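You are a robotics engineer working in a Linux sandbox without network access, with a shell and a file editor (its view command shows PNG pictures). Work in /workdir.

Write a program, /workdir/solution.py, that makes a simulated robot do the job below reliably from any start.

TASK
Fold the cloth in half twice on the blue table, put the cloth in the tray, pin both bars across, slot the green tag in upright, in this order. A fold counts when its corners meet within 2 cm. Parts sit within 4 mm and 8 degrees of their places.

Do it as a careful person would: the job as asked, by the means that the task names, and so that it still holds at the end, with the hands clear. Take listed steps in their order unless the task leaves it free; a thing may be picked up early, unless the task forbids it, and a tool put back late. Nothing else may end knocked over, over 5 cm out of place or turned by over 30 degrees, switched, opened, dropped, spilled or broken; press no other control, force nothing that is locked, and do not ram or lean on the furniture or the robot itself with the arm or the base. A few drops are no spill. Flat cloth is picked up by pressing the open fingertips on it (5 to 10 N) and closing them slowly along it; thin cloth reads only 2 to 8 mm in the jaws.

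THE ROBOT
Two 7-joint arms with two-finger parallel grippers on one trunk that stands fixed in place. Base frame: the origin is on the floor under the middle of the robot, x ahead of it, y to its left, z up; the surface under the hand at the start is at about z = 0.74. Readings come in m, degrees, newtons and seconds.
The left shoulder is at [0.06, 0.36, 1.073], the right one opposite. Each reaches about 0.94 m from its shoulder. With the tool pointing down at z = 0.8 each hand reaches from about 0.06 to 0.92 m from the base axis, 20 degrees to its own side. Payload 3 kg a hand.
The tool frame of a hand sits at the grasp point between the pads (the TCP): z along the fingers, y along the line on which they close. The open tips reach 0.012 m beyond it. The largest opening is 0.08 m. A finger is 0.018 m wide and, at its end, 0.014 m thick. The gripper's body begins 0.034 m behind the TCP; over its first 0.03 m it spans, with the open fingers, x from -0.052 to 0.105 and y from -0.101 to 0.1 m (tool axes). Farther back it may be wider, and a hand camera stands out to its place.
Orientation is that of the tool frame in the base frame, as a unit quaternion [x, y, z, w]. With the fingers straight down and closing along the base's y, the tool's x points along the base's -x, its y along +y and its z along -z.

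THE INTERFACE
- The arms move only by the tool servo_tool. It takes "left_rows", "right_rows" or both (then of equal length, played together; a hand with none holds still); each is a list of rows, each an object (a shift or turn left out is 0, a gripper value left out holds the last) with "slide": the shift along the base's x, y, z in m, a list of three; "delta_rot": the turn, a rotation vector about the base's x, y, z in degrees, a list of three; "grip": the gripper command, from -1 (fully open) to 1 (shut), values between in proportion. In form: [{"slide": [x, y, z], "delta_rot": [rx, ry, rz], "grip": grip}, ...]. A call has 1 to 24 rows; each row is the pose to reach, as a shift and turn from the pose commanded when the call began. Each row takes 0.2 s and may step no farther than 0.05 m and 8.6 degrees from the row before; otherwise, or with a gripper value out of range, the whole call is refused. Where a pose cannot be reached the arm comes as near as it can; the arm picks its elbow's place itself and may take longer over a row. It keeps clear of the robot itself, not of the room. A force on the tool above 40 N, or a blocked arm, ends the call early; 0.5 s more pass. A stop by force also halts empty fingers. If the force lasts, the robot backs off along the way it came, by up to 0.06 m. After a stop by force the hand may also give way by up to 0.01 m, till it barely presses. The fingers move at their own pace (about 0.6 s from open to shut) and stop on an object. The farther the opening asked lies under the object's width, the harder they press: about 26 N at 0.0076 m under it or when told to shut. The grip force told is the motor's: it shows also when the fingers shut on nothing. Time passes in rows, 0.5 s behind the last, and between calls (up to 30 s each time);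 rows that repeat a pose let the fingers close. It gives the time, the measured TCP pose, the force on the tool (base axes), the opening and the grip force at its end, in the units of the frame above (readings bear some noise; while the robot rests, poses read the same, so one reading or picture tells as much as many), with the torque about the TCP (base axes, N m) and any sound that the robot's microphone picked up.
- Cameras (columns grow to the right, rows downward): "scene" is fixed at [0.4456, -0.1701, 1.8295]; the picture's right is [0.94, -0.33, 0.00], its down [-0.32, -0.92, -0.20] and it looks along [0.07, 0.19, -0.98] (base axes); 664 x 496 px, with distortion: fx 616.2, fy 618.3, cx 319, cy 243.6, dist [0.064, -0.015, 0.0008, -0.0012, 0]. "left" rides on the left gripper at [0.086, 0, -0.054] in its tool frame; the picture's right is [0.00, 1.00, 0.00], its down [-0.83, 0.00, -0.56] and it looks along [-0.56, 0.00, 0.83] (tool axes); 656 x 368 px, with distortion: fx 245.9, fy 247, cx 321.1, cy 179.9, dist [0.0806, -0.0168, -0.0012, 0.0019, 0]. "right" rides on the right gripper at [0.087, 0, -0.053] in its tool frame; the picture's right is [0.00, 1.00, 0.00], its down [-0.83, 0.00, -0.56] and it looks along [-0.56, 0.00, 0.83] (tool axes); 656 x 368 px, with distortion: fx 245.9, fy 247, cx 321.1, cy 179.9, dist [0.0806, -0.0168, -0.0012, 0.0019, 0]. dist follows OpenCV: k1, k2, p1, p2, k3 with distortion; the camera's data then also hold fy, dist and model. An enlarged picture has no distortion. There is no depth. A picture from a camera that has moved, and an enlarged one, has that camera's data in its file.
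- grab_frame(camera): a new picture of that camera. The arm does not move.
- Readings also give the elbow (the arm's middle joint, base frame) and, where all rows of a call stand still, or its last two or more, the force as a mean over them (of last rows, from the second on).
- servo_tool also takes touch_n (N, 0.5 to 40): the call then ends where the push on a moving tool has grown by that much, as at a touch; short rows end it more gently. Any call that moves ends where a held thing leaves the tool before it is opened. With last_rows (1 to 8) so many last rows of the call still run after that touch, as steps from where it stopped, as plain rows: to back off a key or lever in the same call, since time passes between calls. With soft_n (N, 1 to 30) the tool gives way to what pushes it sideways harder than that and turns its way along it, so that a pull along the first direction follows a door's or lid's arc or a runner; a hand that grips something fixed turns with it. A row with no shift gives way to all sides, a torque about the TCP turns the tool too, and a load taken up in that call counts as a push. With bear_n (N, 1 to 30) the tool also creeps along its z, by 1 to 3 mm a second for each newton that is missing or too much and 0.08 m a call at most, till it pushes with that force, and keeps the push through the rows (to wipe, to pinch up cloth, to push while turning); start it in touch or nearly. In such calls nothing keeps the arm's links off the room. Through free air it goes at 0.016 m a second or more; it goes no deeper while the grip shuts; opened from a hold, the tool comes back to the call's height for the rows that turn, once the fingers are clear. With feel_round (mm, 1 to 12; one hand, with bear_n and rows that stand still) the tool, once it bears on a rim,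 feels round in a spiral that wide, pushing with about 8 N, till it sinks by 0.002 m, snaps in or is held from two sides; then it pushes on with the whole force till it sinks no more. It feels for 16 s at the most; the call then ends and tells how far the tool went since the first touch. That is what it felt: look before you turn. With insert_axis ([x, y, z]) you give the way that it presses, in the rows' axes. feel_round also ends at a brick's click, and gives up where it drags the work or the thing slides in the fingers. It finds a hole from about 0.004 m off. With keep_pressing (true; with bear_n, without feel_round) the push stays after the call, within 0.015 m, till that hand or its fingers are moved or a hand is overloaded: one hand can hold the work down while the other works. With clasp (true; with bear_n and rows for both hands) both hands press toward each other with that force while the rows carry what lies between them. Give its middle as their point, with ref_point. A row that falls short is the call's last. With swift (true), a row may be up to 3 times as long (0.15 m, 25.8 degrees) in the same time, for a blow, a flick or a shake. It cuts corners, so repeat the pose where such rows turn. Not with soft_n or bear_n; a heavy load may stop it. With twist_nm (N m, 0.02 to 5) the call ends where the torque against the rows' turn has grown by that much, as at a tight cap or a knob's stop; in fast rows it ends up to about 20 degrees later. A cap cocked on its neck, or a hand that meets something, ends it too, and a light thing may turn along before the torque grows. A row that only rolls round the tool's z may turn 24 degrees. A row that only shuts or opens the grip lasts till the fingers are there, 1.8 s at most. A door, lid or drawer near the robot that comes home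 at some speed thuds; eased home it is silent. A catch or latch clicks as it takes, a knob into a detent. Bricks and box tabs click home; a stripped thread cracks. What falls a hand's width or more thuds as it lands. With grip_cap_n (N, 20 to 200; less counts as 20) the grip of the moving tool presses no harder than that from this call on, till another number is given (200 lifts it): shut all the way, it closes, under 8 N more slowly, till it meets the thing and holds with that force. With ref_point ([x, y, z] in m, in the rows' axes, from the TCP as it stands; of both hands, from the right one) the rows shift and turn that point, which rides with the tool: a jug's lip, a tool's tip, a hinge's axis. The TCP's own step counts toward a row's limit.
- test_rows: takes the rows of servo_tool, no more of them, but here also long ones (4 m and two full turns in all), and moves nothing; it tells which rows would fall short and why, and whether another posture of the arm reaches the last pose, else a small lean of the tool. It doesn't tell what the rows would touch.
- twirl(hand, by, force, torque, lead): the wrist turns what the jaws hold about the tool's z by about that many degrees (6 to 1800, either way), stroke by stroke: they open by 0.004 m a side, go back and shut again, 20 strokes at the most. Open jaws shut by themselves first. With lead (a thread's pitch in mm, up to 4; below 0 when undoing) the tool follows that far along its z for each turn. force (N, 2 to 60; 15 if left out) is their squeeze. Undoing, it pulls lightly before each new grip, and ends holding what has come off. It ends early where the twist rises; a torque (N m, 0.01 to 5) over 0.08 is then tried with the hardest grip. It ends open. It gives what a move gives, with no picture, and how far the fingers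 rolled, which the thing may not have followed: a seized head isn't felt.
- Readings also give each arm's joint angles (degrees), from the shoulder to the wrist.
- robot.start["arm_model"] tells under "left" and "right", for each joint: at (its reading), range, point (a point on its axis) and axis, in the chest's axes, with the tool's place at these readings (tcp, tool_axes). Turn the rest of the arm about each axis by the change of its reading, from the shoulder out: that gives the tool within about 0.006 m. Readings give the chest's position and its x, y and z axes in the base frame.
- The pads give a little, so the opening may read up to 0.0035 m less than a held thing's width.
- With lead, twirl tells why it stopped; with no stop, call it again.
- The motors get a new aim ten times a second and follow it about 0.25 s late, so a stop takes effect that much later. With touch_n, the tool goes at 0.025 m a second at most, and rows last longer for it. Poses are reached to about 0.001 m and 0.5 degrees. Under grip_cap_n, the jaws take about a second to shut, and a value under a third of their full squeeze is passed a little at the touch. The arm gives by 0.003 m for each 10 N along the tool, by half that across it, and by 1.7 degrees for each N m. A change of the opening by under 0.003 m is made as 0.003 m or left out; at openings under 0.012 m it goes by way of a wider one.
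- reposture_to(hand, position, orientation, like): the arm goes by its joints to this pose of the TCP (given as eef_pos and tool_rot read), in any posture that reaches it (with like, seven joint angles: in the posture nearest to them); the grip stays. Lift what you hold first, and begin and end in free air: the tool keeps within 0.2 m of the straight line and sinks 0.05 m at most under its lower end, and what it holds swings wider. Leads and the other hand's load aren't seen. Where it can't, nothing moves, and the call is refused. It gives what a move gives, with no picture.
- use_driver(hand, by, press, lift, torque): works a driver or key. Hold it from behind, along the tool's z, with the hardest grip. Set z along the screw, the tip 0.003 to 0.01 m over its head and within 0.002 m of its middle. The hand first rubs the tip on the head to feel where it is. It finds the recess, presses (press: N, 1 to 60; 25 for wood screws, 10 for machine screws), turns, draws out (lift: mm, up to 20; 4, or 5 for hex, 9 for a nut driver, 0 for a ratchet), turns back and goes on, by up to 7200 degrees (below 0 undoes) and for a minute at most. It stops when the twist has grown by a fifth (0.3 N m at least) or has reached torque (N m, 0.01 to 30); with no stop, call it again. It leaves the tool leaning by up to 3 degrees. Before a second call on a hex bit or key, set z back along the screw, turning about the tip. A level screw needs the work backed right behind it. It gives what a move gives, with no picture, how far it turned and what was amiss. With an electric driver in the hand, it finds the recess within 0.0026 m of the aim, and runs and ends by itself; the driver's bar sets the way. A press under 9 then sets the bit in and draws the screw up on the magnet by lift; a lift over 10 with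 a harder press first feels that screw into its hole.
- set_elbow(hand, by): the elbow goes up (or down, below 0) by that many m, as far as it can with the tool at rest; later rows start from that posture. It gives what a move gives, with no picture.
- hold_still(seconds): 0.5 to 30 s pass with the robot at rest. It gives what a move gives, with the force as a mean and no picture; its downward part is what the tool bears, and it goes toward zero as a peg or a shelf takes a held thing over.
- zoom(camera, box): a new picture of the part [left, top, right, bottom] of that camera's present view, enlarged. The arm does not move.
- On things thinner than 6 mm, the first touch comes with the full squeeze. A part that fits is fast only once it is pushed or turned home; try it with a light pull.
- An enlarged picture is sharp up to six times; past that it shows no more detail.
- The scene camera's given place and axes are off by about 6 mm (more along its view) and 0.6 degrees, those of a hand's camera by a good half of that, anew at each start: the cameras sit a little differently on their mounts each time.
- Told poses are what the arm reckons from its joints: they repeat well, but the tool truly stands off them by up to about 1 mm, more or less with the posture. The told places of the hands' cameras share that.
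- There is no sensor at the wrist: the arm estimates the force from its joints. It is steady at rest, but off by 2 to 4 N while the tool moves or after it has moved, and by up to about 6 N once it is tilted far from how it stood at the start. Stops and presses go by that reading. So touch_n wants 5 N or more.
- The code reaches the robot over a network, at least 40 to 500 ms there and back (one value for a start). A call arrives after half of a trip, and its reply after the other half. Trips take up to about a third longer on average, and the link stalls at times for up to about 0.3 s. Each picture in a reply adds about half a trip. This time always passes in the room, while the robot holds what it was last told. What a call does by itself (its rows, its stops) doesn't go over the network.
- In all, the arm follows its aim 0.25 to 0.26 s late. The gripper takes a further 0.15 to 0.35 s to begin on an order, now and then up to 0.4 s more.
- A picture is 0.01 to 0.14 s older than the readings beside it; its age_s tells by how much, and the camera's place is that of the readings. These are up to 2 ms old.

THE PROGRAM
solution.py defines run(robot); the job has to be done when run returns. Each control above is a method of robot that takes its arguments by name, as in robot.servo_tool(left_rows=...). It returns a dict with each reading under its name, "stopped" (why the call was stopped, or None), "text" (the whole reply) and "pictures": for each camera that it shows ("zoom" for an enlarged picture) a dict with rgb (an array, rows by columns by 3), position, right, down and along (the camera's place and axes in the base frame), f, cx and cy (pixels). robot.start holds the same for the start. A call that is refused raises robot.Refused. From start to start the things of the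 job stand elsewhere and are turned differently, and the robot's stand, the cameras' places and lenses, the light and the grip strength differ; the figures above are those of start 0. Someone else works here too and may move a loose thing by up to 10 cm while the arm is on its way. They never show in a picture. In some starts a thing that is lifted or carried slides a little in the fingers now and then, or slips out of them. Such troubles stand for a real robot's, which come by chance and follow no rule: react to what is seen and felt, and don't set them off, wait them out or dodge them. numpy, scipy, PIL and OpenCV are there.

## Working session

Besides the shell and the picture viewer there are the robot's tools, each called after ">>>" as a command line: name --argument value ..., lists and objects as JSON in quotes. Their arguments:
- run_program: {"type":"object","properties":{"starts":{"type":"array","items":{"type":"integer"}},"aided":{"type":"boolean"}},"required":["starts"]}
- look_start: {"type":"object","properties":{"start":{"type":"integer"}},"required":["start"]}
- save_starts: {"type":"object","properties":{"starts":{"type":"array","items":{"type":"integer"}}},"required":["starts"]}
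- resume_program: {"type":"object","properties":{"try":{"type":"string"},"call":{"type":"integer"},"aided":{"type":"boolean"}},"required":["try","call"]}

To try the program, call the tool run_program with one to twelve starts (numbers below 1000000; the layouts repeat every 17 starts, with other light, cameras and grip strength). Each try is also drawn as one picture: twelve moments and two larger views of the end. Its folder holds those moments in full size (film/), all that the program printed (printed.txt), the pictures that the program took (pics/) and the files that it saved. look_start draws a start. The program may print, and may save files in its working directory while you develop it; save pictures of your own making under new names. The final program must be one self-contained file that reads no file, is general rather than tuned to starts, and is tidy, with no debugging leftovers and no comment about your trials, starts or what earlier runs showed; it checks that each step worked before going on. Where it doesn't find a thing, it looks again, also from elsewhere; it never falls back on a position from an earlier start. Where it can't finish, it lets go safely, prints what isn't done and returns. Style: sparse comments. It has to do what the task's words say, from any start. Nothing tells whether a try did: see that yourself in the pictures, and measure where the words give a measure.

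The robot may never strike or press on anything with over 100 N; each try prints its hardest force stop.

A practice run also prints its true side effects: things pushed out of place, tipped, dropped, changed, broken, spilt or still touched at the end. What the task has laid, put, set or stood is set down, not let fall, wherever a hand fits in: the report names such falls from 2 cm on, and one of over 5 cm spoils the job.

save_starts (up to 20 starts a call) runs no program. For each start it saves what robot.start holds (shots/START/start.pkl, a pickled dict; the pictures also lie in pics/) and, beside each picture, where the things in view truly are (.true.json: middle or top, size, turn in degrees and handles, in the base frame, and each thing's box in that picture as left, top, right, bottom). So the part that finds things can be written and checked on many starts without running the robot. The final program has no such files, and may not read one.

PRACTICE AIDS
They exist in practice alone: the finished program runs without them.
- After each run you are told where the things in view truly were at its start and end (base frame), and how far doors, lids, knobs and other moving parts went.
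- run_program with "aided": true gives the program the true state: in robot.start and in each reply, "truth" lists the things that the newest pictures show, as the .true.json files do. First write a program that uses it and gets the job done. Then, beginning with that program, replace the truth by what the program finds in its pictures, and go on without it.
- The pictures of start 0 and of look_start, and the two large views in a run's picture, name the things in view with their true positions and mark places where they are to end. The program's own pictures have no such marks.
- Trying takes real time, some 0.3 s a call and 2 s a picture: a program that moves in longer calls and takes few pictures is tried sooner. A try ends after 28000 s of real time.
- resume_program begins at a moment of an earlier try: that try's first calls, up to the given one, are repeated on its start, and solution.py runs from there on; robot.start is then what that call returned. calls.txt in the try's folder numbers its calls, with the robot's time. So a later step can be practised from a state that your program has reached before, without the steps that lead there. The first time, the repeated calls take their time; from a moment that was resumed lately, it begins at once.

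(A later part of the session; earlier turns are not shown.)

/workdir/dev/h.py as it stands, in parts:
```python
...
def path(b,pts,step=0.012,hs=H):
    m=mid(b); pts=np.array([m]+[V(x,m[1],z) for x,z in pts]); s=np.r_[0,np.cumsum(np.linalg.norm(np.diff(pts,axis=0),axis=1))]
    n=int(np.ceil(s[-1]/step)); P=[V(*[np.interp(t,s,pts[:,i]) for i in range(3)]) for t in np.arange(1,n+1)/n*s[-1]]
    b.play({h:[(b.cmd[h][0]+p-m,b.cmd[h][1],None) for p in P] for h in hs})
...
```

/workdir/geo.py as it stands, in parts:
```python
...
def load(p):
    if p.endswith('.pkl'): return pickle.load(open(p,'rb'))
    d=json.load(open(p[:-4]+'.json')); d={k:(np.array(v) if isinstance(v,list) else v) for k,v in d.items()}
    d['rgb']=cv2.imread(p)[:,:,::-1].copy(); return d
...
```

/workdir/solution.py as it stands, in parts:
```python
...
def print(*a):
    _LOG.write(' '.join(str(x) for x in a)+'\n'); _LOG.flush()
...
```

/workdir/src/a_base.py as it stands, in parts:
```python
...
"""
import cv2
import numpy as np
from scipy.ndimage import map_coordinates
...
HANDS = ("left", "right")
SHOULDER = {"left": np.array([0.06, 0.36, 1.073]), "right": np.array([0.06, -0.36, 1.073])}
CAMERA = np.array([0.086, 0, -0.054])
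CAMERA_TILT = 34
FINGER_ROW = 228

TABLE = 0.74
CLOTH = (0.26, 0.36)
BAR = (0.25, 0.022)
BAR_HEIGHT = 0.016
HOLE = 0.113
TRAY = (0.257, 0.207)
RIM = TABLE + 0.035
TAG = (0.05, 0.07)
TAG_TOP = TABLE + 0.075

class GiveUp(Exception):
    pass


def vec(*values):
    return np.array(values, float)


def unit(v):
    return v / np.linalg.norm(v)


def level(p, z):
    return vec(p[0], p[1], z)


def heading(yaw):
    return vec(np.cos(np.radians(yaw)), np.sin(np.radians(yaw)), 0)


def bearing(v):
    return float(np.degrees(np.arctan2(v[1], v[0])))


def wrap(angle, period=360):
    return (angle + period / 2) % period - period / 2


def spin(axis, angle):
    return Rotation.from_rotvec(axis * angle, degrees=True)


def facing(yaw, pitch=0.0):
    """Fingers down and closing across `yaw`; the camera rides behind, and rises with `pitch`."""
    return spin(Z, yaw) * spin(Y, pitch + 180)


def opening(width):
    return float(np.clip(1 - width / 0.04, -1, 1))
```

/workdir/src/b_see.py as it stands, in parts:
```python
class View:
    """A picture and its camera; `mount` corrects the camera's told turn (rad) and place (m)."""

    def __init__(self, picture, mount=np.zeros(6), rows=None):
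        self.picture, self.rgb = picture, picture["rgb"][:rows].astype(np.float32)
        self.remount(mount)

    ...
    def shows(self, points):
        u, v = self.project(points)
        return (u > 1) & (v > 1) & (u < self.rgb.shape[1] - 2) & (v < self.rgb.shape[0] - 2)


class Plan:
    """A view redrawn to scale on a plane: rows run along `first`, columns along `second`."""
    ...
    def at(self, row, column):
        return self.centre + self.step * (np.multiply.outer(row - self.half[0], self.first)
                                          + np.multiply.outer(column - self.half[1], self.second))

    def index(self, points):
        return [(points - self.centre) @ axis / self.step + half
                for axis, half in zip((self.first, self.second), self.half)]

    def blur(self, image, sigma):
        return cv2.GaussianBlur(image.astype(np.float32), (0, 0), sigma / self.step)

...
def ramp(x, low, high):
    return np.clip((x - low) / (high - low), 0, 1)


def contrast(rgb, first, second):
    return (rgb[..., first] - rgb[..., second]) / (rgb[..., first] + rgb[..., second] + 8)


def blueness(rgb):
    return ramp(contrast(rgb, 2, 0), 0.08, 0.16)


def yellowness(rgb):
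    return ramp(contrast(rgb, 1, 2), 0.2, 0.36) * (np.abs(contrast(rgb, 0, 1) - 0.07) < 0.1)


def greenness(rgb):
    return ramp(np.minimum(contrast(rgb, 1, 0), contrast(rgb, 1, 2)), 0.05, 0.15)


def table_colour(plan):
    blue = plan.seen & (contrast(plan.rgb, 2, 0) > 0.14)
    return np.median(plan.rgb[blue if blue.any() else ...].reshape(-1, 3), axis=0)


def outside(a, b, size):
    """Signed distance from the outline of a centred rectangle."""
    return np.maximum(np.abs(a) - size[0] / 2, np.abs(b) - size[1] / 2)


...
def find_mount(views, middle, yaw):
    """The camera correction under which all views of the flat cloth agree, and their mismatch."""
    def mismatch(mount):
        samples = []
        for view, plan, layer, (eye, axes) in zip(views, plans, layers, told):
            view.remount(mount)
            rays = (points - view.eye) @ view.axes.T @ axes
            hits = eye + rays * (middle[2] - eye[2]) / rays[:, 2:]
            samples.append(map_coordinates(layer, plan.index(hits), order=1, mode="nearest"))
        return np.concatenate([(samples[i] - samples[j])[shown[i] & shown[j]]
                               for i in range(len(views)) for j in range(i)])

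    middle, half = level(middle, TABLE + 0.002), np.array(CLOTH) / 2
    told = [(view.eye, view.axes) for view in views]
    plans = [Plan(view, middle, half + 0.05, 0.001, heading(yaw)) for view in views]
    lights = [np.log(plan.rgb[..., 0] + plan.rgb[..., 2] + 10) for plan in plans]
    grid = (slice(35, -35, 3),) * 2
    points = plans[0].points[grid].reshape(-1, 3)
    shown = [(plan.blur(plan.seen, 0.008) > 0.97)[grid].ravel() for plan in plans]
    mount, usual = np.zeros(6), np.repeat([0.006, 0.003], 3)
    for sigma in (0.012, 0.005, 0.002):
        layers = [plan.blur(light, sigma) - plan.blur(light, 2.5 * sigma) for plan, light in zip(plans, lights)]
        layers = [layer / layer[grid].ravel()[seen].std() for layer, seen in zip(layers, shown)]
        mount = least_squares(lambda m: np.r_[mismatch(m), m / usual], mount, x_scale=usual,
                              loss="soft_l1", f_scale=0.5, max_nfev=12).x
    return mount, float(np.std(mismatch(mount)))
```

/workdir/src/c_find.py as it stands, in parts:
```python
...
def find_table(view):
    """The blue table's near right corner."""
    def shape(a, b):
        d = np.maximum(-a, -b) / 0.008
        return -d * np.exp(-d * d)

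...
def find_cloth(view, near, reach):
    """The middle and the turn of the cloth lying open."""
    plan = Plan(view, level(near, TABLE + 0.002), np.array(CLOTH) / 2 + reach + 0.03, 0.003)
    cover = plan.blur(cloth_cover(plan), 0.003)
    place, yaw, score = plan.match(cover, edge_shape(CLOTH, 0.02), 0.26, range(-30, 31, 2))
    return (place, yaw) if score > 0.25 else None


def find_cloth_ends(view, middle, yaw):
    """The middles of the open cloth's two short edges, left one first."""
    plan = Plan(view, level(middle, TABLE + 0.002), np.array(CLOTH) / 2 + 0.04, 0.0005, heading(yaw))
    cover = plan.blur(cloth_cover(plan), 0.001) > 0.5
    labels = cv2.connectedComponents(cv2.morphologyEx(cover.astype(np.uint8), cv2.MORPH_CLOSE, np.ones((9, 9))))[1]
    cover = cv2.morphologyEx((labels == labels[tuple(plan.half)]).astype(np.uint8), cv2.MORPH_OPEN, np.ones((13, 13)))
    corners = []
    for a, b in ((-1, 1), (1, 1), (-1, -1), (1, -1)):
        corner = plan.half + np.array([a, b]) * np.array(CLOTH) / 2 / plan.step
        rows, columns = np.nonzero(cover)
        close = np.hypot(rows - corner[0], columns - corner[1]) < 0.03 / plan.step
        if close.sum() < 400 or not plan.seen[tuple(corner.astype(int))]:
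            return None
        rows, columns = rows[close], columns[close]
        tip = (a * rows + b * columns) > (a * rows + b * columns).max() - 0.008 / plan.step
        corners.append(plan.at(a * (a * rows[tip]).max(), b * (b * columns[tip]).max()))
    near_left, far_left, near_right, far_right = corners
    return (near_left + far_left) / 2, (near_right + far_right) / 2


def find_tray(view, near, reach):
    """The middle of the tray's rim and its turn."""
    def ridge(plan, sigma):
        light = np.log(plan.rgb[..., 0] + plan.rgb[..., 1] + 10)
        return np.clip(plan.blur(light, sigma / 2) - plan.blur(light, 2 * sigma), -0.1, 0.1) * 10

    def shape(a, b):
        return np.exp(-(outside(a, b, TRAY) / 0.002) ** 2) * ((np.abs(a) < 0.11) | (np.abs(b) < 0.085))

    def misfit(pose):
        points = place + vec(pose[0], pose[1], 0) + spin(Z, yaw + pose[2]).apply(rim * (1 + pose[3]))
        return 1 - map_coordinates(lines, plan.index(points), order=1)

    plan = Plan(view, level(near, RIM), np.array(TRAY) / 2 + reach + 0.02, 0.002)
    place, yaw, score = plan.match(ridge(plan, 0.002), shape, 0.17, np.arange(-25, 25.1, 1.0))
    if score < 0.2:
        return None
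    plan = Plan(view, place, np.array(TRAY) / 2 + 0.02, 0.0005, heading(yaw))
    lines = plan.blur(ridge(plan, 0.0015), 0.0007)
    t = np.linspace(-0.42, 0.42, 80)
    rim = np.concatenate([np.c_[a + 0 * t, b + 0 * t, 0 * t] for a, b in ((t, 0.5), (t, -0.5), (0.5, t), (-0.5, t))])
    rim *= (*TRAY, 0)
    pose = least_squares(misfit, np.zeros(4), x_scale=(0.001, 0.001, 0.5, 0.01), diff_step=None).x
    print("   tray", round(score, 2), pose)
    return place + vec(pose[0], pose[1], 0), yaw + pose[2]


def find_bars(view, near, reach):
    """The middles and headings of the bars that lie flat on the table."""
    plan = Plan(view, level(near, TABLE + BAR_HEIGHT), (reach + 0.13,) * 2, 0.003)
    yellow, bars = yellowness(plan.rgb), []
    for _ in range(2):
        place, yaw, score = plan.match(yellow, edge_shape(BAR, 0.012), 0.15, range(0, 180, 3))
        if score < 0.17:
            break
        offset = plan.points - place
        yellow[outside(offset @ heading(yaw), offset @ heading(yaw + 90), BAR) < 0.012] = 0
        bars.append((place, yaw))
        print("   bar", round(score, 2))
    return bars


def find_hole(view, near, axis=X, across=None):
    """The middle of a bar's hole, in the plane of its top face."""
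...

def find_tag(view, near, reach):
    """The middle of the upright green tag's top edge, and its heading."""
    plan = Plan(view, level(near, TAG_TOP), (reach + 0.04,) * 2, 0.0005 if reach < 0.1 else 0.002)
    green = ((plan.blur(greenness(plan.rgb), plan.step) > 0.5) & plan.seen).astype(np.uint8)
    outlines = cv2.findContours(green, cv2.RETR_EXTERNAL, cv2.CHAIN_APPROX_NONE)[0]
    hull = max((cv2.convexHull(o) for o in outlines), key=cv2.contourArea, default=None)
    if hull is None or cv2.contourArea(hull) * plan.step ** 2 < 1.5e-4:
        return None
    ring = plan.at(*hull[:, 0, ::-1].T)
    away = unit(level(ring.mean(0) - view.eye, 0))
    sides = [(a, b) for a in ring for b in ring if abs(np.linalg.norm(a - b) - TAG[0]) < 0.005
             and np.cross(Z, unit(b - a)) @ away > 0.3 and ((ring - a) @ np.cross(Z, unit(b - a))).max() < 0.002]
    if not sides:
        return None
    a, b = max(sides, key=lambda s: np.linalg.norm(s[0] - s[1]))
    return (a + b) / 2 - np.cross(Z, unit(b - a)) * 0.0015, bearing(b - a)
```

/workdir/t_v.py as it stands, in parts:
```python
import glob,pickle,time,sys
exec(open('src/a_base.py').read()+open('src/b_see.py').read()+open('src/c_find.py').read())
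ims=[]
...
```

View /workdir/view/a.png

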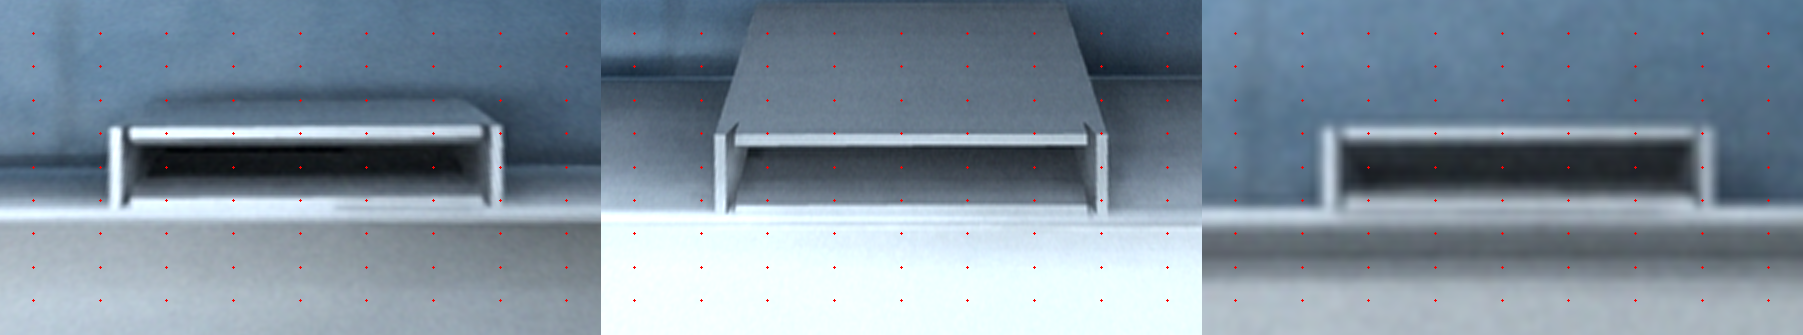

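```bash
cd /workdir; python - <<'E'
s=open('src/a_base.py').read()
s=s.replace('''CAMERA_TILT = 34
FINGER_ROW = 228
''','''FINGER_ROW = 228
STRETCH = 0.70
''')
s=s.replace('''TAG = (0.05, 0.07)''','''PINS = (-0.05, 0.05)
POCKET = -0.135
TAG = (0.05, 0.07)''')
s=s.replace('''class GiveUp(Exception):
    pass
''','''class GiveUp(Exception):
    """The job cannot be finished."""


class Mishap(Exception):
    """A move did not go as planned; the step may be tried again."""
''')
s+='''

def stretch(hand, position, turn):
    """How far the wrist is from the shoulder in this pose."""
    along = turn.apply(Z)
    offset = position - 0.207 * along - SHOULDER[hand]
    return float(np.hypot(offset @ along, np.linalg.norm(np.cross(offset, along)) - 0.088))


def leaning(hand, position, turn, pivot, axis=None, most=40):
    """The pose, swung about the pivot no further than it takes to bring it within reach."""
    outward = np.cross(level(pivot - SHOULDER[hand], 0), Z)
    axis = unit(outward) if axis is None else axis * np.sign(axis @ outward)
    for angle in range(most + 1):
        swing = spin(axis, angle)
        pose = pivot + swing.apply(position - pivot), swing * turn
        if stretch(hand, *pose) <= STRETCH:
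            break
    return pose
'''
open('src/a_base.py','w').write(s)
s=open('src/b_see.py').read()
s=s.replace('''    def __init__(self, picture, mount=np.zeros(6), rows=None):
        self.picture, self.rgb = picture, picture["rgb"][:rows].astype(np.float32)
''','''    def __init__(self, picture, mount=np.zeros(6), jaws=np.inf):
        self.picture, self.rgb, self.jaws = picture, picture["rgb"].astype(np.float32), jaws
''')
s=s.replace('''        return (u > 1) & (v > 1) & (u < self.rgb.shape[1] - 2) & (v < self.rgb.shape[0] - 2)''','''        clear = (v < FINGER_ROW) | (np.abs(u - self.picture["cx"]) < 1170 * (self.jaws - 0.02))
        return clear & (u > 1) & (v > 1) & (u < self.rgb.shape[1] - 2) & (v < self.rgb.shape[0] - 2)''')
s=s.replace('''    for sigma in (0.012, 0.005, 0.002):''','''    for sigma, doubt in ((0.012, 5), (0.005, 2), (0.002, 1)):''').replace("m / usual], mount","doubt * m / usual], mount")
open('src/b_see.py','w').write(s)
s=open('src/c_find.py').read()
s=s.replace("np.ones((9, 9))","np.ones((21, 21))").replace('''    print("   tray", round(score, 2), pose)''','''    note("tray", round(score, 2), pose * (1000, 1000, 1, 100))  # dbg''').replace('''        print("   bar", round(score, 2))''','''        note("bar", round(score, 2))  # dbg''').replace(", diff_step=None","")
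open('src/c_find.py','w').write(s)
E
cat > src/d_arms.py <<'E'


class Arms:
    """Moves and cameras, in poses of the base frame."""

    def __init__(self, robot):
        self.robot, self.reading = robot, robot.start
        self.aim = {hand: self.pose(hand) for hand in HANDS}
        self.mount = {hand: np.zeros(6) for hand in HANDS}

    def pose(self, hand):
        return vec(*self.reading[hand + "_eef_pos"]), Rotation.from_quat(self.reading[hand + "_tool_rot"])

    def width(self, hand):
        return self.reading[hand + "_grip_width"]

    def play(self, paths, **options):
        """Runs rows of (position, turn, width or None); True if a touch ended them."""
        for first in range(0, len(next(iter(paths.values()))), 24):
            rows = {hand: path[first:first + 24] for hand, path in paths.items()}
            orders = {hand + "_rows": [self.row(hand, *row) for row in rows[hand]] for hand in rows}
            self.reading = self.robot.servo_tool(**orders, **options)
            stop = self.reading["stopped"] or ("out of reach" if "out of reach" in self.reading["text"] else "")
            for hand in rows:
                self.aim[hand] = self.pose(hand) if stop or "bear_n" in options else rows[hand][-1][:2]
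            moved(self, rows, stop)  # dbg
            if "as much as was asked" in stop:
                return True
            if stop:
                raise Mishap(stop)
        return False

    def row(self, hand, position, turn, width):
        start, start_turn = self.aim[hand]
        row = {"slide": (position - start).tolist(),
               "delta_rot": (turn * start_turn.inv()).as_rotvec(degrees=True).tolist()}
        return row if width is None else dict(row, grip=opening(width))

    def move(self, goals, step=0.04, width=None, rest=0, **options):
        """Takes hands straight to their (position, turn), never twisting a wrist the short way past its stop."""
        legs, count = {}, 1
        for hand, (position, turn) in goals.items():
            start, start_turn = self.aim[hand]
            centre = -90 if hand == "left" else 70
            yaws = [centre + wrap(bearing(t.apply(Y)) - 90 - centre) for t in (start_turn, turn)]
            tilt = spin(Z, -yaws[0]) * start_turn
            change = (spin(Z, -yaws[1]) * turn * tilt.inv()).as_rotvec(degrees=True)
            legs[hand] = (start, position - start, yaws[0], yaws[1] - yaws[0], tilt, change)
            count = max(count, np.linalg.norm(position - start) / step,
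                        (abs(yaws[1] - yaws[0]) + np.linalg.norm(change)) / 8)
        shares = list(np.linspace(0, 1, int(np.ceil(count)) + 1)[1:]) + [1] * rest
        return self.play({hand: [(start + t * way, spin(Z, yaw + t * twist) * spin(change, t) * tilt, width)
                                 for t in shares]
                          for hand, (start, way, yaw, twist, tilt, change) in legs.items()}, **options)

    def go(self, hand, position, turn=None, **options):
        return self.move({hand: (position, self.aim[hand][1] if turn is None else turn)}, **options)

    def shift(self, hands, way, **options):
        return self.move({hand: (self.aim[hand][0] + way, self.aim[hand][1]) for hand in hands}, **options)

    def grip(self, hands, widths, **options):
        self.play({hand: [(*self.aim[hand], width) for width in widths] for hand in hands}, **options)

    def rise(self, hand, height):
        position, turn = self.aim[hand]
        if position[2] < height - 0.005:
            self.go(hand, level(position, height), step=0.025)

    def home(self, *hands):
        for hand in hands:
            self.rise(hand, 0.92)
        self.move({hand: (vec(0.42, SHOULDER[hand][1] * 1.4, 1.05), facing(0)) for hand in hands}, width=0.08)

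    def view(self, camera, fingers=True):
        reply = self.robot.grab_frame(camera=camera)
        picture = reply["pictures"][camera]
        saw(self, camera, reply)  # dbg
        if camera == "scene":
            return View(picture)
        return View(picture, self.mount[camera], self.width(camera) if fingers else np.inf)

    def look(self, hand, target, yaw, pitch, distance, **options):
        """A view of the target by the hand's camera, which faces along `yaw`."""
        turn, slant = facing(yaw, pitch), np.radians(25 - pitch)
        eye = target + distance * (Z * np.cos(slant) - heading(yaw) * np.sin(slant))
        self.rise(hand, 0.88)
        self.go(hand, *leaning(hand, eye - turn.apply(CAMERA), turn, target), rest=1, **options)
        return self.view(hand)
E
cat > src/e_job.py <<'E'


class Job:
    def __init__(self, robot):
        self.arms = Arms(robot)
        self.corner = self.cloth = self.tray = self.tag = None
        self.bars = []
        self.to_do = ["fold the cloth twice", "put it in the tray", "pin both bars", "slot the green tag"]

    def spot(self, x, y, z):
        """A place measured from the table's near right corner."""
        return level(self.corner + vec(x, y, 0), z)

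    def overviews(self, middle):
        """Wide views of the table: the scene camera's first, then the hands'."""
        arms = self.arms
        arms.home(*HANDS)
        yield arms.view("scene")
        for hand, yaw, offset in (("right", 0, -0.1), ("left", 0, 0.15), ("right", 50, 0), ("left", -50, 0)):
            yield arms.look(hand, level(middle + offset * Y, TABLE), yaw, 10, 0.48)
            arms.home(hand)

    def survey(self):
        middle = vec(0.6, 0, TABLE)
        for view in self.overviews(middle):
            self.corner = find_table(view) if self.corner is None else self.corner
            self.cloth = self.cloth or find_cloth(view, middle - 0.1 * Y, 0.25)
            self.tray = self.tray or find_tray(view, middle + 0.2 * Y, 0.25)
            self.tag = self.tag or find_tag(view, middle, 0.35)
            self.bars = max(self.bars, find_bars(view, middle + vec(0.1, -0.1, 0), 0.3), key=len)
            check(self, "survey")  # dbg
            if self.corner is not None and self.cloth and self.tray and self.tag and len(self.bars) == 2:
                return
        raise GiveUp("the table, cloth, tray, tag and bars were not all found")

    def calibrate(self, hand):
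        """Corrects the hand's camera by three views of the open cloth; gives the last, widest one."""
        arms, side = self.arms, (1 if hand == "right" else -1)
        for _ in range(3):
            middle, yaw = self.cloth
            end = middle - side * 0.1 * Y
            views = [arms.look(hand, end, 160 * side, 0, 0.27), arms.look(hand, end, 90 * side, 10, 0.19),
                     arms.look(hand, middle, 0, 12, 0.42)]
            self.cloth = find_cloth(views[-1], middle, 0.12) or self.cloth
            mount, mismatch = find_mount(views, *self.cloth)
            note("mount", hand, np.degrees(mount[:3]), mount[3:] * 1000, round(mismatch, 3))  # dbg
            if mismatch < 0.45:
                arms.mount[hand] = mount
                return
        raise GiveUp(f"the {hand} camera could not be checked on the cloth")

    def locate_tray(self, hand):
        side = 1 if hand == "right" else -1
        for yaw, distance in ((90 * side, 0.33), (90 * side, 0.42), (30 * side, 0.42)):
            for _ in range(2):
                guess = self.tray[0]
                self.tray = (found := find_tray(self.arms.look(hand, guess, yaw, 5, distance), guess, 0.12)) or self.tray
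                check(self, "tray")  # dbg
                if not found:
                    break
                if np.linalg.norm(found[0] - guess) < 0.03:
                    return found
        raise GiveUp("the tray is not to be seen")

    def locate_bar(self, hand, guess):
        """The middle and heading of the loose bar nearest to the guess, by its two holes."""
        side = 1 if hand == "right" else -1
        for yaw, distance in ((0, 0.26), (0, 0.36), (50 * side, 0.3), (-30 * side, 0.3)):
            view = self.arms.look(hand, guess, yaw, 5, distance, width=0.08)
            loose = [bar for bar in find_bars(view, guess, 0.14) if not self.over_tray(bar[0])]
            if loose:
                guess, course = min(loose, key=lambda bar: np.linalg.norm(bar[0] - guess))
                holes = [find_hole(view, guess + end * HOLE * heading(course), heading(course)) for end in (-1, 1)]
                if all(hole is not None for hole in holes):
                    check(self, "bar", (holes[0] + holes[1]) / 2, bearing(holes[1] - holes[0]))  # dbg
                    return (holes[0] + holes[1]) / 2, bearing(holes[1] - holes[0])
        raise Mishap("the bar is not where it was")

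    def over_tray(self, point):
        offset, yaw = point - self.tray[0], self.tray[1]
        return outside(offset @ heading(yaw), offset @ heading(yaw + 90), TRAY) < 0

    def take_bar(self, hand, guess, offset):
        """Grips a bar `offset` short of its middle and lifts it; gives the offset that it has."""
        arms = self.arms
        middle, course = self.locate_bar(hand, guess)
        side = 1 if hand == "right" else -1
        yaw = 70 * side + wrap(course - 70 * side, 180)
        along, turn = heading(yaw), facing(yaw, BAR_PITCH)
        if stretch(hand, level(middle - offset * along, BAR_GRIP), turn) > STRETCH:
            offset = 0.1
        point = level(middle - offset * along, BAR_GRIP)
        tilted = leaning(hand, point, turn, point, along, 18)[1]
        lean = (tilted * turn.inv()).magnitude()
        note("lean", np.degrees(lean), stretch(hand, point, tilted))  # dbg
        arms.go(hand, point + 0.08 * Z, tilted, width=0.04 if lean < 0.1 else 0.034, rest=1)
        expected = middle - HOLE * along
        hole = find_hole(arms.view(hand), expected, along)
        if hole is None or np.linalg.norm(hole - expected) > 0.005:
            raise Mishap("the bar has been moved")
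        note("hole", (hole - expected) * 1000)  # dbg
        point += hole - expected + 0.02 * lean * Z
        arms.go(hand, point + 0.02 * Z, step=0.02)
        if arms.go(hand, point, step=0.005, touch_n=9) and arms.aim[hand][0][2] > point[2] + 0.004:
            raise Mishap("the fingers met something above the bar")
        arms.grip([hand], [0], grip_cap_n=200)
        if abs(arms.width(hand) - BAR[1]) > 0.004:
            raise Mishap("the bar was missed")
        self.hole_in_hand(hand, offset)  # dbg
        arms.shift([hand], 0.03 * Z, step=0.01)
        inward = unit(level(SHOULDER[hand] - point, 0)) * (0.0 if lean == 0 else 0.005)
        arms.go(hand, level(point + inward, 0.86), step=0.02)
        self.hole_in_hand(hand, offset)  # dbg
        return offset

    def hole_in_hand(self, hand, offset):
        """How far along the bar its near hole appears from where the grip should have it."""
        position, turn = self.arms.pose(hand)
        frame = turn * facing(0, BAR_PITCH).inv()
        expected = position + frame.apply(vec(offset - HOLE, 0, TABLE + BAR_HEIGHT - BAR_GRIP))
        hole = find_hole(self.arms.view(hand, fingers=False), expected, frame.apply(X), frame.apply(Y))
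        note("in hand", None if hole is None else frame.inv().apply(hole - expected) * 1000)  # dbg
        check(self, "held", hand)  # dbg
        return np.inf if hole is None else (hole - expected) @ frame.apply(X)

    def pin_pose(self, hand, pins, offset):
        middle, yaw = self.tray
        course = yaw + (90 if hand == "right" else -90)
        point = middle + pins * heading(yaw) - offset * heading(course)
        return level(point, BAR_GRIP + RIM - TABLE), facing(course, BAR_PITCH)

    def pin_bar(self, hand, pins, offset):
        arms = self.arms
        self.locate_tray(hand)
        seat, turn = self.pin_pose(hand, pins, offset)
        note("stretch", stretch(hand, seat, turn))  # dbg
        arms.go(hand, seat + 0.06 * Z, turn)
        arms.go(hand, seat + 0.035 * Z, step=0.01, rest=2)
        self.hole_in_hand(hand, offset)
        arms.go(hand, seat - 0.003 * Z, step=0.003, touch_n=7)
        note("seat", (arms.aim[hand][0] - seat) * 1000)  # dbg
        check(self, "held", hand)  # dbg
        arms.grip([hand], [0.034, 0.034])
        arms.rise(hand, 0.88)

    def slot_tag(self):
        arms = self.arms
        pocket = lambda: self.tray[0] + POCKET * heading(self.tray[1])
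        hand = min(HANDS, key=lambda h: max(stretch(h, level(p, TAG_GRIP), facing(0)) for p in (self.tag[0], pocket())))
        side = 1 if hand == "right" else -1
        arms.home(*HANDS)
        for yaw, distance in ((0, 0.2), (0, 0.32)):
            found = find_tag(arms.look(hand, self.tag[0], yaw, -5, distance), self.tag[0], 0.09)
            if found:
                break
        self.tag = found
        check(self, "tag")  # dbg
        top, course = self.tag
        turn = facing(90 * side + wrap(course - 90, 180))
        arms.go(hand, top + 0.05 * Z, turn, width=0.03)
        arms.view(hand)
        arms.go(hand, level(top, TAG_GRIP), step=0.005, touch_n=8)
        arms.grip([hand], [0.012, 0], grip_cap_n=200)
        arms.view(hand)
        arms.shift([hand], 0.07 * Z, step=0.008)
        check(self, "held", hand)  # dbg
        self.locate_tray(hand)
        turn = facing(self.tray[1] + 90 * side)
        arms.go(hand, level(pocket(), TAG_GRIP + 0.07), turn)
        arms.go(hand, level(pocket(), TAG_GRIP + 0.04), step=0.01, rest=2)
        arms.view(hand)
        check(self, "held", hand)  # dbg
        arms.go(hand, level(pocket(), TAG_GRIP - 0.008), step=0.003, touch_n=6)
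        note("tag seat", arms.aim[hand][0][2] - TAG_GRIP)  # dbg
        arms.grip([hand], [0.024, 0.024])
        arms.rise(hand, 0.9)
        arms.view(hand)
E
cat >> src/a_base.py <<'E'
E
sed -i 's/^HOLE = 0.113/HOLE = 0.113\nBAR_GRIP = TABLE + 0.0145\nBAR_PITCH = -6/; s/^TAG_TOP = .*/TAG_TOP = TABLE + 0.075\nTAG_GRIP = TAG_TOP - 0.012/' src/a_base.py
cat > src/dbg.py <<'E'


import pickle
np.set_printoptions(precision=2, suppress=True, linewidth=200)
_LOG = open("log.txt", "w")
_S = dict(n=0, truth=[], t=0)
def note(*a):
    _LOG.write("%6.1f " % _S["t"] + " ".join(str(x) for x in a) + "\n"); _LOG.flush()
def moved(arms, rows, stop):
    _S["t"] = arms.reading["time_s"]
    note("  mv", " | ".join("%s %s w%.1f F%s" % (h[0], (arms.pose(h)[0] * 1000).round(1), arms.width(h) * 1000, arms.reading[h + "_wrist_force"]) for h in rows), ("STOP " + stop[:80]) if stop else "")
    if stop == "out of reach": note("STOP", [l for l in arms.reading["text"].split("\n") if "reach" in l], [arms.reading[h + "_joint angles"] for h in rows])
def saw(arms, camera, reply, name=""):
    _S["n"] += 1; _S["truth"] = reply.get("truth") or []
    pic = reply["pictures"].get("zoom") or reply["pictures"][camera]
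    base = "%03d_%s%s" % (_S["n"], camera[0], name); note("  pic", base)
    cv2.imwrite(base + ".png", pic["rgb"][:, :, ::-1])
    pickle.dump(dict(pic, rgb=None, truth=_S["truth"], mount=arms.mount.get(camera), poses={h: arms.pose(h) for h in HANDS}, widths={h: arms.width(h) for h in HANDS}), open(base + ".pkl", "wb"))
def truths(name): return [t for t in _S["truth"] if t["name"] == name]
def check(job, what, *a):
    mm = lambda p, q: ((np.array(p) - q)[:2] * 1000).round(1)
    if what in ("survey", "tray") and job.tray:
        for t in truths("tray"):
            if "top" in t: note("ERR tray", mm(job.tray[0], t["top"]), round(job.tray[1] - t["yaw"] - 90, 2))
    if what in ("survey", "tag") and job.tag:
        for t in truths("green tag"): note("ERR tag", mm(job.tag[0], t["centre"]), round(wrap(job.tag[1] - t["yaw"], 180), 1))
    if what == "survey":
        note("survey", job.corner, job.cloth, job.tray, job.tag, job.bars)
        for t in truths("blue table"): note("ERR corner", job.corner is not None and mm(job.corner, vec(*t["top"]) - vec(0.289, 0.655, 0)))
    if what == "bar":
        for t in truths("keeper bar"):
            if np.linalg.norm(mm(a[0], t["centre"])) < 30: note("ERR bar", mm(a[0], t["centre"]), round(wrap(a[1] - t["yaw"], 180), 1))
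    if what == "held":
        p, q = job.arms.pose(a[0]); yaw = bearing(q.apply(Y)) - 90
        for t in truths("keeper bar") + truths("green tag"):
            d = spin(Z, -yaw).apply(vec(*t["centre"]) - p)
            if abs(d[1]) < 0.02 and np.linalg.norm(d) < 0.13: note("HELD", t["name"], (d * 1000).round(1), "yaw", round(wrap(t["yaw"] - yaw, 180), 1), "tilt", t["tilt"], t["foot_top_z"])
E
cat > dev/r1.py <<'E'


def run(robot):
    job = Job(robot); arms = job.arms
    try:
        job.survey()
        job.calibrate("left"); arms.home("left"); job.calibrate("right")
        for bar, pins in zip(sorted(job.bars, key=lambda b: b[0][0]), PINS):
            for _ in range(3):
                try:
                    offset = job.take_bar("right", bar[0], 0.085)
                    job.pin_bar("right", pins, offset); break
                except Mishap as e:
                    note("MISHAP", e); arms.rise("right", 0.9); arms.view("right")
        job.slot_tag()
        arms.home(*HANDS); arms.view("scene")
        for t in truths("keeper bar") + truths("green tag") + truths("tray"): note("END", t)
    except Exception:
        import traceback; note("CRASH", traceback.format_exc())
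E
cat > mk.sh <<'E'
#!/bin/bash
# dev build: mk.sh extra files
cd /workdir; cat src/a_base.py src/dbg.py src/b_see.py src/c_find.py src/d_arms.py src/e_job.py "$@" > solution.py; python -m py_compile solution.py
E
./mk.sh dev/r1.py; cat > t_s.py <<'E'
import glob,pickle,time,sys
exec(open('src/a_base.py').read()+open('src/b_see.py').read()+open('src/c_find.py').read())
np.set_printoptions(precision=0,suppress=True,linewidth=200)
N=[]; note=lambda *a: N.append(a[1])
for d in sorted(glob.glob('runs/06[12]_*')):
    P=pickle.load(open(d+'/01_scene.pkl','rb')); T=P['truth']; th=lambda n:[t for t in T if t['name']==n]
    O=level(th('tray')[0]['top'],0)-vec(.545,.215,0); v=View(P); middle=vec(0.6,0,TABLE); t=time.time(); N.clear()
    e=lambda r,p: None if r is None else (np.array(r[0] if isinstance(r,tuple) else r)-p)[:2]*1000
    B=find_bars(v,middle+vec(.1,-.1,0),.3)
    print(d[5:],'corner',e(find_table(v),O+vec(.36,-.34,0)),'cloth',e(find_cloth(v,middle-0.1*Y,.25),th('cloth')[0]['centre']),'tray',e(find_tray(v,middle+.2*Y,.25),O+vec(.545,.215,0)),'tag',e(find_tag(v,middle,.35),O+vec(.705,.03,0)),'bars',[min((e(b,t['centre']) for t in th('keeper bar')),key=np.linalg.norm) for b in B],N,'%.1fs'%(time.time()-t))
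E
python t_s.py
```

```text
061_start10 corner [-22. -13.] cloth [-10.  -3.] tray [-9. -4.] tag None bars [array([-14.,  -4.]), array([-12.,  -4.])] [0.29, 0.19, 0.65] 1.3s
061_start13 corner [-11.  -2.] cloth [0. 9.] tray [-4. 11.] tag None bars [array([-3., 11.]), array([-3., 11.])] [0.25, 0.2, 0.64] 1.3s
061_start15 corner [-11. -14.] cloth [-2. -6.] tray [-1. -2.] tag [-1. -3.] bars [array([ 1., -5.]), array([-1., -5.])] [0.28, 0.27, 0.57] 1.2s
061_start16 corner [-14. -12.] cloth [-5. -5.] tray [-4. -6.] tag None bars [] [0.67] 1.0s
061_start2 corner [-16. -10.] cloth [-10.  -3.] tray [-9. -5.] tag [-11.   2.] bars [array([-12.,  -0.]), array([-11.,  -2.])] [0.28, 0.18, 0.63] 1.3s
061_start29 corner [ -8. -16.] cloth [-4. -9.] tray [ -2. -12.] tag None bars [] [0.53] 1.1s
061_start3 corner [-4. -4.] cloth [4. 3.] tray [3. 2.] tag None bars [array([1., 2.]), array([2., 2.])] [0.27, 0.26, 0.62] 1.3s
061_start4 corner [-11.   6.] cloth [ 2. 11.] tray [-0.  9.] tag [-1.  9.] bars [array([-5., 11.]), array([-3., 12.])] [0.26, 0.25, 0.7] 1.2s
061_start8 corner [ -5. -15.] cloth [ 2. -9.] tray [  1. -12.] tag None bars [array([-1., -9.]), array([ -2., -10.])] [0.28, 0.28, 0.72] 1.2s
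061_start9 corner [-1.  7.] cloth [ 4. 12.] tray [ 3. 11.] tag [1. 9.] bars [array([ 1., 12.]), array([ 3., 10.])] [0.28, 0.23, 0.75] 1.2s
062_start10 corner [-22. -13.] cloth [-10.  -3.] tray [-9. -4.] tag None bars [array([-14.,  -4.]), array([-12.,  -4.])] [0.29, 0.19, 0.65] 1.2s
062_start13 corner [-11.  -2.] cloth [0. 9.] tray [-4. 11.] tag None bars [array([-3., 11.]), array([-3., 11.])] [0.25, 0.2, 0.64] 1.4s
062_start2 corner [-16. -10.] cloth [-10.  -3.] tray [-9. -5.] tag [-11.   2.] bars [array([-12.,  -0.]), array([-11.,  -2.])] [0.28, 0.18, 0.63] 1.3s
062_start26 corner [-19.   1.] cloth [-11.   6.] tray [-10.   5.] tag [-11.   3.] bars [array([-15.,   7.]), array([-14.,   6.])] [0.28, 0.26, 0.7] 1.3s
062_start4 corner [-11.   6.] cloth [ 2. 11.] tray [-0.  9.] tag [-1.  9.] bars [array([-5., 11.]), array([-3., 12.])] [0.26, 0.25, 0.7] 1.2s
062_start42 corner [ 4. 27.] cloth [11. 15.] tray [13. 12.] tag [10. 11.] bars [array([ 5., 11.]), array([ 7., 14.])] [0.27, 0.27, 0.68] 1.2s
```

```bash
cd /workdir; cat > t_c.py <<'E'
import glob,pickle,time,sys
exec(open('src/a_base.py').read()+open('src/b_see.py').read()+open('src/c_find.py').read())
np.set_printoptions(precision=2,suppress=True,linewidth=200)
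rows=[]
for f in sorted(glob.glob('runs/061_*/01_scene.pkl')+glob.glob('runs/061_*/13_*.pkl')+glob.glob('runs/061_*/04_*.pkl')):
    P=pickle.load(open(f,'rb')); T=P['truth']; v=View(P)
    B=sorted([t for t in T if t['name']=='keeper bar'],key=lambda t:t['centre'][0])
    if not B: continue
    b=B[0]; p=Plan(v,level(b['centre'],0.756),(0.09,0.03),0.001,heading(b['yaw'])); c=contrast(p.rgb,1,2); y=np.median(p.rgb[c>np.percentile(c,85)],axis=0)
    tb=table_colour(p)
    g=[t for t in T if t['name']=='green tag']; gg=None
    if g:
        p=Plan(v,level(g[0]['centre'],0.8),(0.05,0.05),0.001); c=np.minimum(contrast(p.rgb,1,0),contrast(p.rgb,1,2)); gg=np.percentile(c,[90,97,99])
    print(f[9:-4].ljust(22),y,'gb %.2f rg %.2f'%(contrast(y,1,2),contrast(y,0,1)),'table',tb,'%.2f'%contrast(tb,2,0),'green',gg)
E
python t_c.py
```

```text
start10/01_scene       [254.91 247.72 128.11] gb 0.31 rg 0.01 table [111.34 136.81 168.17] 0.20 green [-0.02  0.16  0.18]
start10/04_Ltag        [252.22 217.25  65.21] gb 0.52 rg 0.07 table [ 88.47 108.5  134.43] 0.20 green [0.16 0.31 0.38]
start10/13_Rbars       [252.99 218.57  61.21] gb 0.55 rg 0.07 table [ 82.97 101.06 120.12] 0.18 green [-0.    0.19  0.29]
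start13/01_scene       [254.24 245.14 126.54] gb 0.31 rg 0.02 table [110.27 126.3  148.79] 0.14 green [-0.02  0.16  0.2 ]
start13/04_Ltag        [252.87 252.2   87.45] gb 0.47 rg 0.00 table [ 99.99 118.77 140.37] 0.16 green [0.17 0.31 0.37]
start13/13_Rbars       [232.37 200.21  54.79] gb 0.55 rg 0.07 table [ 83.55  98.75 115.93] 0.16 green [-0.    0.2   0.29]
start15/01_scene       [245.91 205.01  58.06] gb 0.54 rg 0.09 table [ 95.16 101.89  79.94] -0.08 green [-0.02  0.11  0.17]
start15/04_Ltag        [192.33 141.75  28.08] gb 0.64 rg 0.15 table [ 82.38  98.28 110.98] 0.14 green [0.26 0.37 0.41]
start15/13_Rbars       [241.98 199.08  33.18] gb 0.69 rg 0.10 table [ 74.92  90.96 100.9 ] 0.14 green [-0.01  0.23  0.31]
start16/01_scene       [223.52 204.37 137.85] gb 0.19 rg 0.04 table [ 99.47 115.75 133.79] 0.14 green [-0.02  0.08  0.13]
start16/04_Ltag        [231.47 199.    59.76] gb 0.52 rg 0.07 table [ 86.82 102.89 119.27] 0.15 green [0.17 0.33 0.37]
start16/13_Rbars       [244.26 205.24  54.63] gb 0.56 rg 0.09 table [ 81.86  98.6  115.44] 0.16 green [-0.01  0.18  0.27]
start2/01_scene        [254.97 236.1  117.91] gb 0.33 rg 0.04 table [111.39 134.7  158.38] 0.17 green [-0.02  0.13  0.16]
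start2/04_Ltag         [254.3  226.4   73.39] gb 0.50 rg 0.06 table [ 97.15 117.22 136.73] 0.16 green [0.17 0.33 0.4 ]
start2/13_Rbars        [237.9  195.9   53.05] gb 0.56 rg 0.10 table [ 76.01  91.17 105.54] 0.16 green [-0.01  0.21  0.28]
start29/01_scene       [230.97 226.84 185.63] gb 0.10 rg 0.01 table [141.05 150.13 156.33] 0.05 green [-0.02  0.08  0.14]
start29/04_Ltag        [180.8  143.95  48.  ] gb 0.48 rg 0.11 table [106.26 127.65 146.11] 0.15 green [0.17 0.33 0.37]
start29/13_Rbars       [243.85 216.36  74.98] gb 0.47 rg 0.06 table [ 93.49 114.2  131.1 ] 0.16 green [0.   0.21 0.31]
start3/01_scene        [246.68 216.58  86.09] gb 0.42 rg 0.06 table [110.07 122.76 100.99] -0.04 green [0.13 0.28 0.34]
start3/04_Ltag         [222.48 180.63  51.48] gb 0.54 rg 0.10 table [108.4  113.66  88.43] -0.10 green [0.17 0.36 0.39]
start3/13_Rbars        [235.35 196.88  29.99] gb 0.71 rg 0.09 table [81.44 95.17 69.81] -0.07 green [-0.    0.26  0.31]
start4/01_scene        [201.37 161.14  46.81] gb 0.53 rg 0.11 table [ 89.36 105.14 121.42] 0.15 green [0.2  0.34 0.37]
start4/04_Ltag         [253.1  215.87  60.66] gb 0.55 rg 0.08 table [ 96.5  102.66  80.81] -0.08 green [0.17 0.35 0.38]
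start4/13_Rbars        [219.73 180.38  35.47] gb 0.65 rg 0.10 table [79.45 86.05 63.93] -0.10 green [-0.01  0.24  0.33]
start8/01_scene        [216.12 185.02  65.16] gb 0.46 rg 0.08 table [93.   99.12 79.89] -0.07 green [-0.01  0.09  0.14]
start8/04_Ltag         [174.29 124.34  17.3 ] gb 0.72 rg 0.16 table [ 91.56 111.11 126.91] 0.16 green [0.15 0.34 0.37]
start8/13_Rbars        [216.37 162.22  29.13] gb 0.67 rg 0.14 table [75.8  81.96 55.9 ] -0.14 green [-0.01  0.22  0.32]
start9/01_scene        [254.87 227.59 111.14] gb 0.34 rg 0.06 table [121.12 125.03 119.04] -0.01 green [-0.03  0.12  0.17]
start9/04_Ltag         [238.3  205.63  59.4 ] gb 0.54 rg 0.07 table [ 86.97 105.24 124.43] 0.17 green [0.16 0.33 0.37]
start9/13_Rbars        [242.03 201.47  44.12] gb 0.62 rg 0.09 table [ 75.86  94.   110.41] 0.18 green [0.   0.23 0.3 ]
```

```bash
cd /workdir; python - <<'E'
s=open('src/b_see.py').read()
s=s.replace("return ramp(contrast(rgb, 2, 0), 0.08, 0.16)","return ramp(contrast(rgb, 2, 0), -0.02, 0.06) * ramp(rgb[..., 2], 45, 70)")
s=s.replace("(contrast(plan.rgb, 2, 0) > 0.14)","(contrast(plan.rgb, 2, 0) > 0.07)")
s=s.replace("ramp(contrast(rgb, 1, 2), 0.2, 0.36) * (np.abs(contrast(rgb, 0, 1) - 0.07) < 0.1)","ramp(contrast(rgb, 1, 2), 0.2, 0.32) * (np.abs(contrast(rgb, 0, 1) - 0.07) < 0.12)")
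open('src/b_see.py','w').write(s)
s=open('src/c_find.py').read()
i=s.index('def find_tag')
s=s[:i]+'''def find_green(view, near, reach, step=0.002):
    """The outline of the largest green patch, in the plane of the tag's top edge."""
    plan = Plan(view, level(near, TAG_TOP), (reach + 0.04,) * 2, step)
    green = ((plan.blur(greenness(plan.rgb), step) > 0.5) & plan.seen).astype(np.uint8)
    outlines = cv2.findContours(green, cv2.RETR_EXTERNAL, cv2.CHAIN_APPROX_NONE)[0]
    hull = max((cv2.convexHull(outline) for outline in outlines), key=cv2.contourArea, default=None)
    if hull is None or cv2.contourArea(hull) * step ** 2 < 1e-4:
        return None
    return plan.at(*hull[:, 0, ::-1].T)


def find_tag(view, near):
    """The middle and heading of the upright green tag's top edge, seen slantwise from one face."""
    ring = find_green(view, near, 0.04, 0.0004)
    if ring is None:
        return None
    away, sides = unit(level(ring.mean(0) - view.eye, 0)), []
    for a, b in permutations(ring, 2):
        beyond = np.cross(Z, unit(b - a))
        if abs(np.linalg.norm(b - a) - TAG[0]) < 0.005 and beyond @ away > 0.3 and ((ring - a) @ beyond).max() < 0.002:
            sides.append((np.linalg.norm(b - a), (a + b) / 2 - 0.001 * beyond, bearing(b - a)))
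    return max(sides, key=lambda side: side[0])[1:] if sides else None
'''
open('src/c_find.py','w').write(s)
s=open('src/a_base.py').read()
s=s.replace('import cv2\n','from itertools import permutations\n\nimport cv2\n')
open('src/a_base.py','w').write(s)
s=open('src/e_job.py').read()
s=s.replace('''            self.tag = self.tag or find_tag(view, middle, 0.35)
''','''            green = find_green(view, middle, 0.35)
            self.tag = self.tag or (green is not None and (green.mean(0), 90))
''').replace("self.tag[0], 0.09)","self.tag[0])")
open('src/e_job.py','w').write(s)
E
sed -i 's/find_tag(v,middle,.35)/(lambda g: None if g is None else g.mean(0))(find_green(v,middle,.35))/' t_s.py; python t_s.py | cut -c1-170| head -11; ./mk.sh dev/r1.py
```

```text
061_start10 corner [-25. -13.] cloth [-10.  -3.] tray [-9. -4.] tag [-15.  -7.] bars [array([-14.,  -4.]), array([-12.,  -4.])] [0.3, 0.24, 0.65] 1.3s
061_start13 corner [-11.  -2.] cloth [0. 9.] tray [-4. 11.] tag [-7. -1.] bars [array([-3., 11.]), array([-3., 11.])] [0.28, 0.26, 0.64] 1.2s
061_start15 corner [-11. -17.] cloth [-2. -6.] tray [-1. -2.] tag [-3. -2.] bars [array([ 1., -5.]), array([-1., -2.])] [0.28, 0.27, 0.57] 1.3s
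061_start16 corner [-17. -15.] cloth [-5. -5.] tray [-4. -6.] tag [ -3. -10.] bars [array([-5., -5.])] [0.2, 0.67] 1.2s
061_start2 corner [-19. -13.] cloth [-10.  -3.] tray [-9. -5.] tag [-13.   5.] bars [array([-12.,  -0.]), array([-11.,  -2.])] [0.29, 0.22, 0.63] 1.3s
061_start29 corner [-11. -16.] cloth [-4. -9.] tray [ -2. -12.] tag [ -2. -10.] bars [] [0.53] 1.0s
061_start3 corner [-7. -4.] cloth [4. 3.] tray [3. 2.] tag [-4.  3.] bars [array([1., 2.]), array([2., 2.])] [0.27, 0.25, 0.62] 1.2s
061_start4 corner [-11.   3.] cloth [ 2. 11.] tray [-0.  9.] tag [-13.   5.] bars [array([-5., 11.]), array([-6., 12.])] [0.25, 0.25, 0.7] 1.2s
061_start8 corner [ -8. -18.] cloth [ 2. -9.] tray [  1. -12.] tag [ -2. -16.] bars [array([-1., -9.]), array([ -2., -10.])] [0.27, 0.27, 0.72] 1.3s
061_start9 corner [-4.  4.] cloth [ 4. 12.] tray [ 3. 11.] tag [-1. -2.] bars [array([ 3., 10.]), array([ 1., 12.])] [0.28, 0.28, 0.75] 1.2s
062_start10 corner [-25. -13.] cloth [-10.  -3.] tray [-9. -4.] tag [-15.  -7.] bars [array([-14.,  -4.]), array([-12.,  -4.])] [0.3, 0.24, 0.65] 1.3s
```

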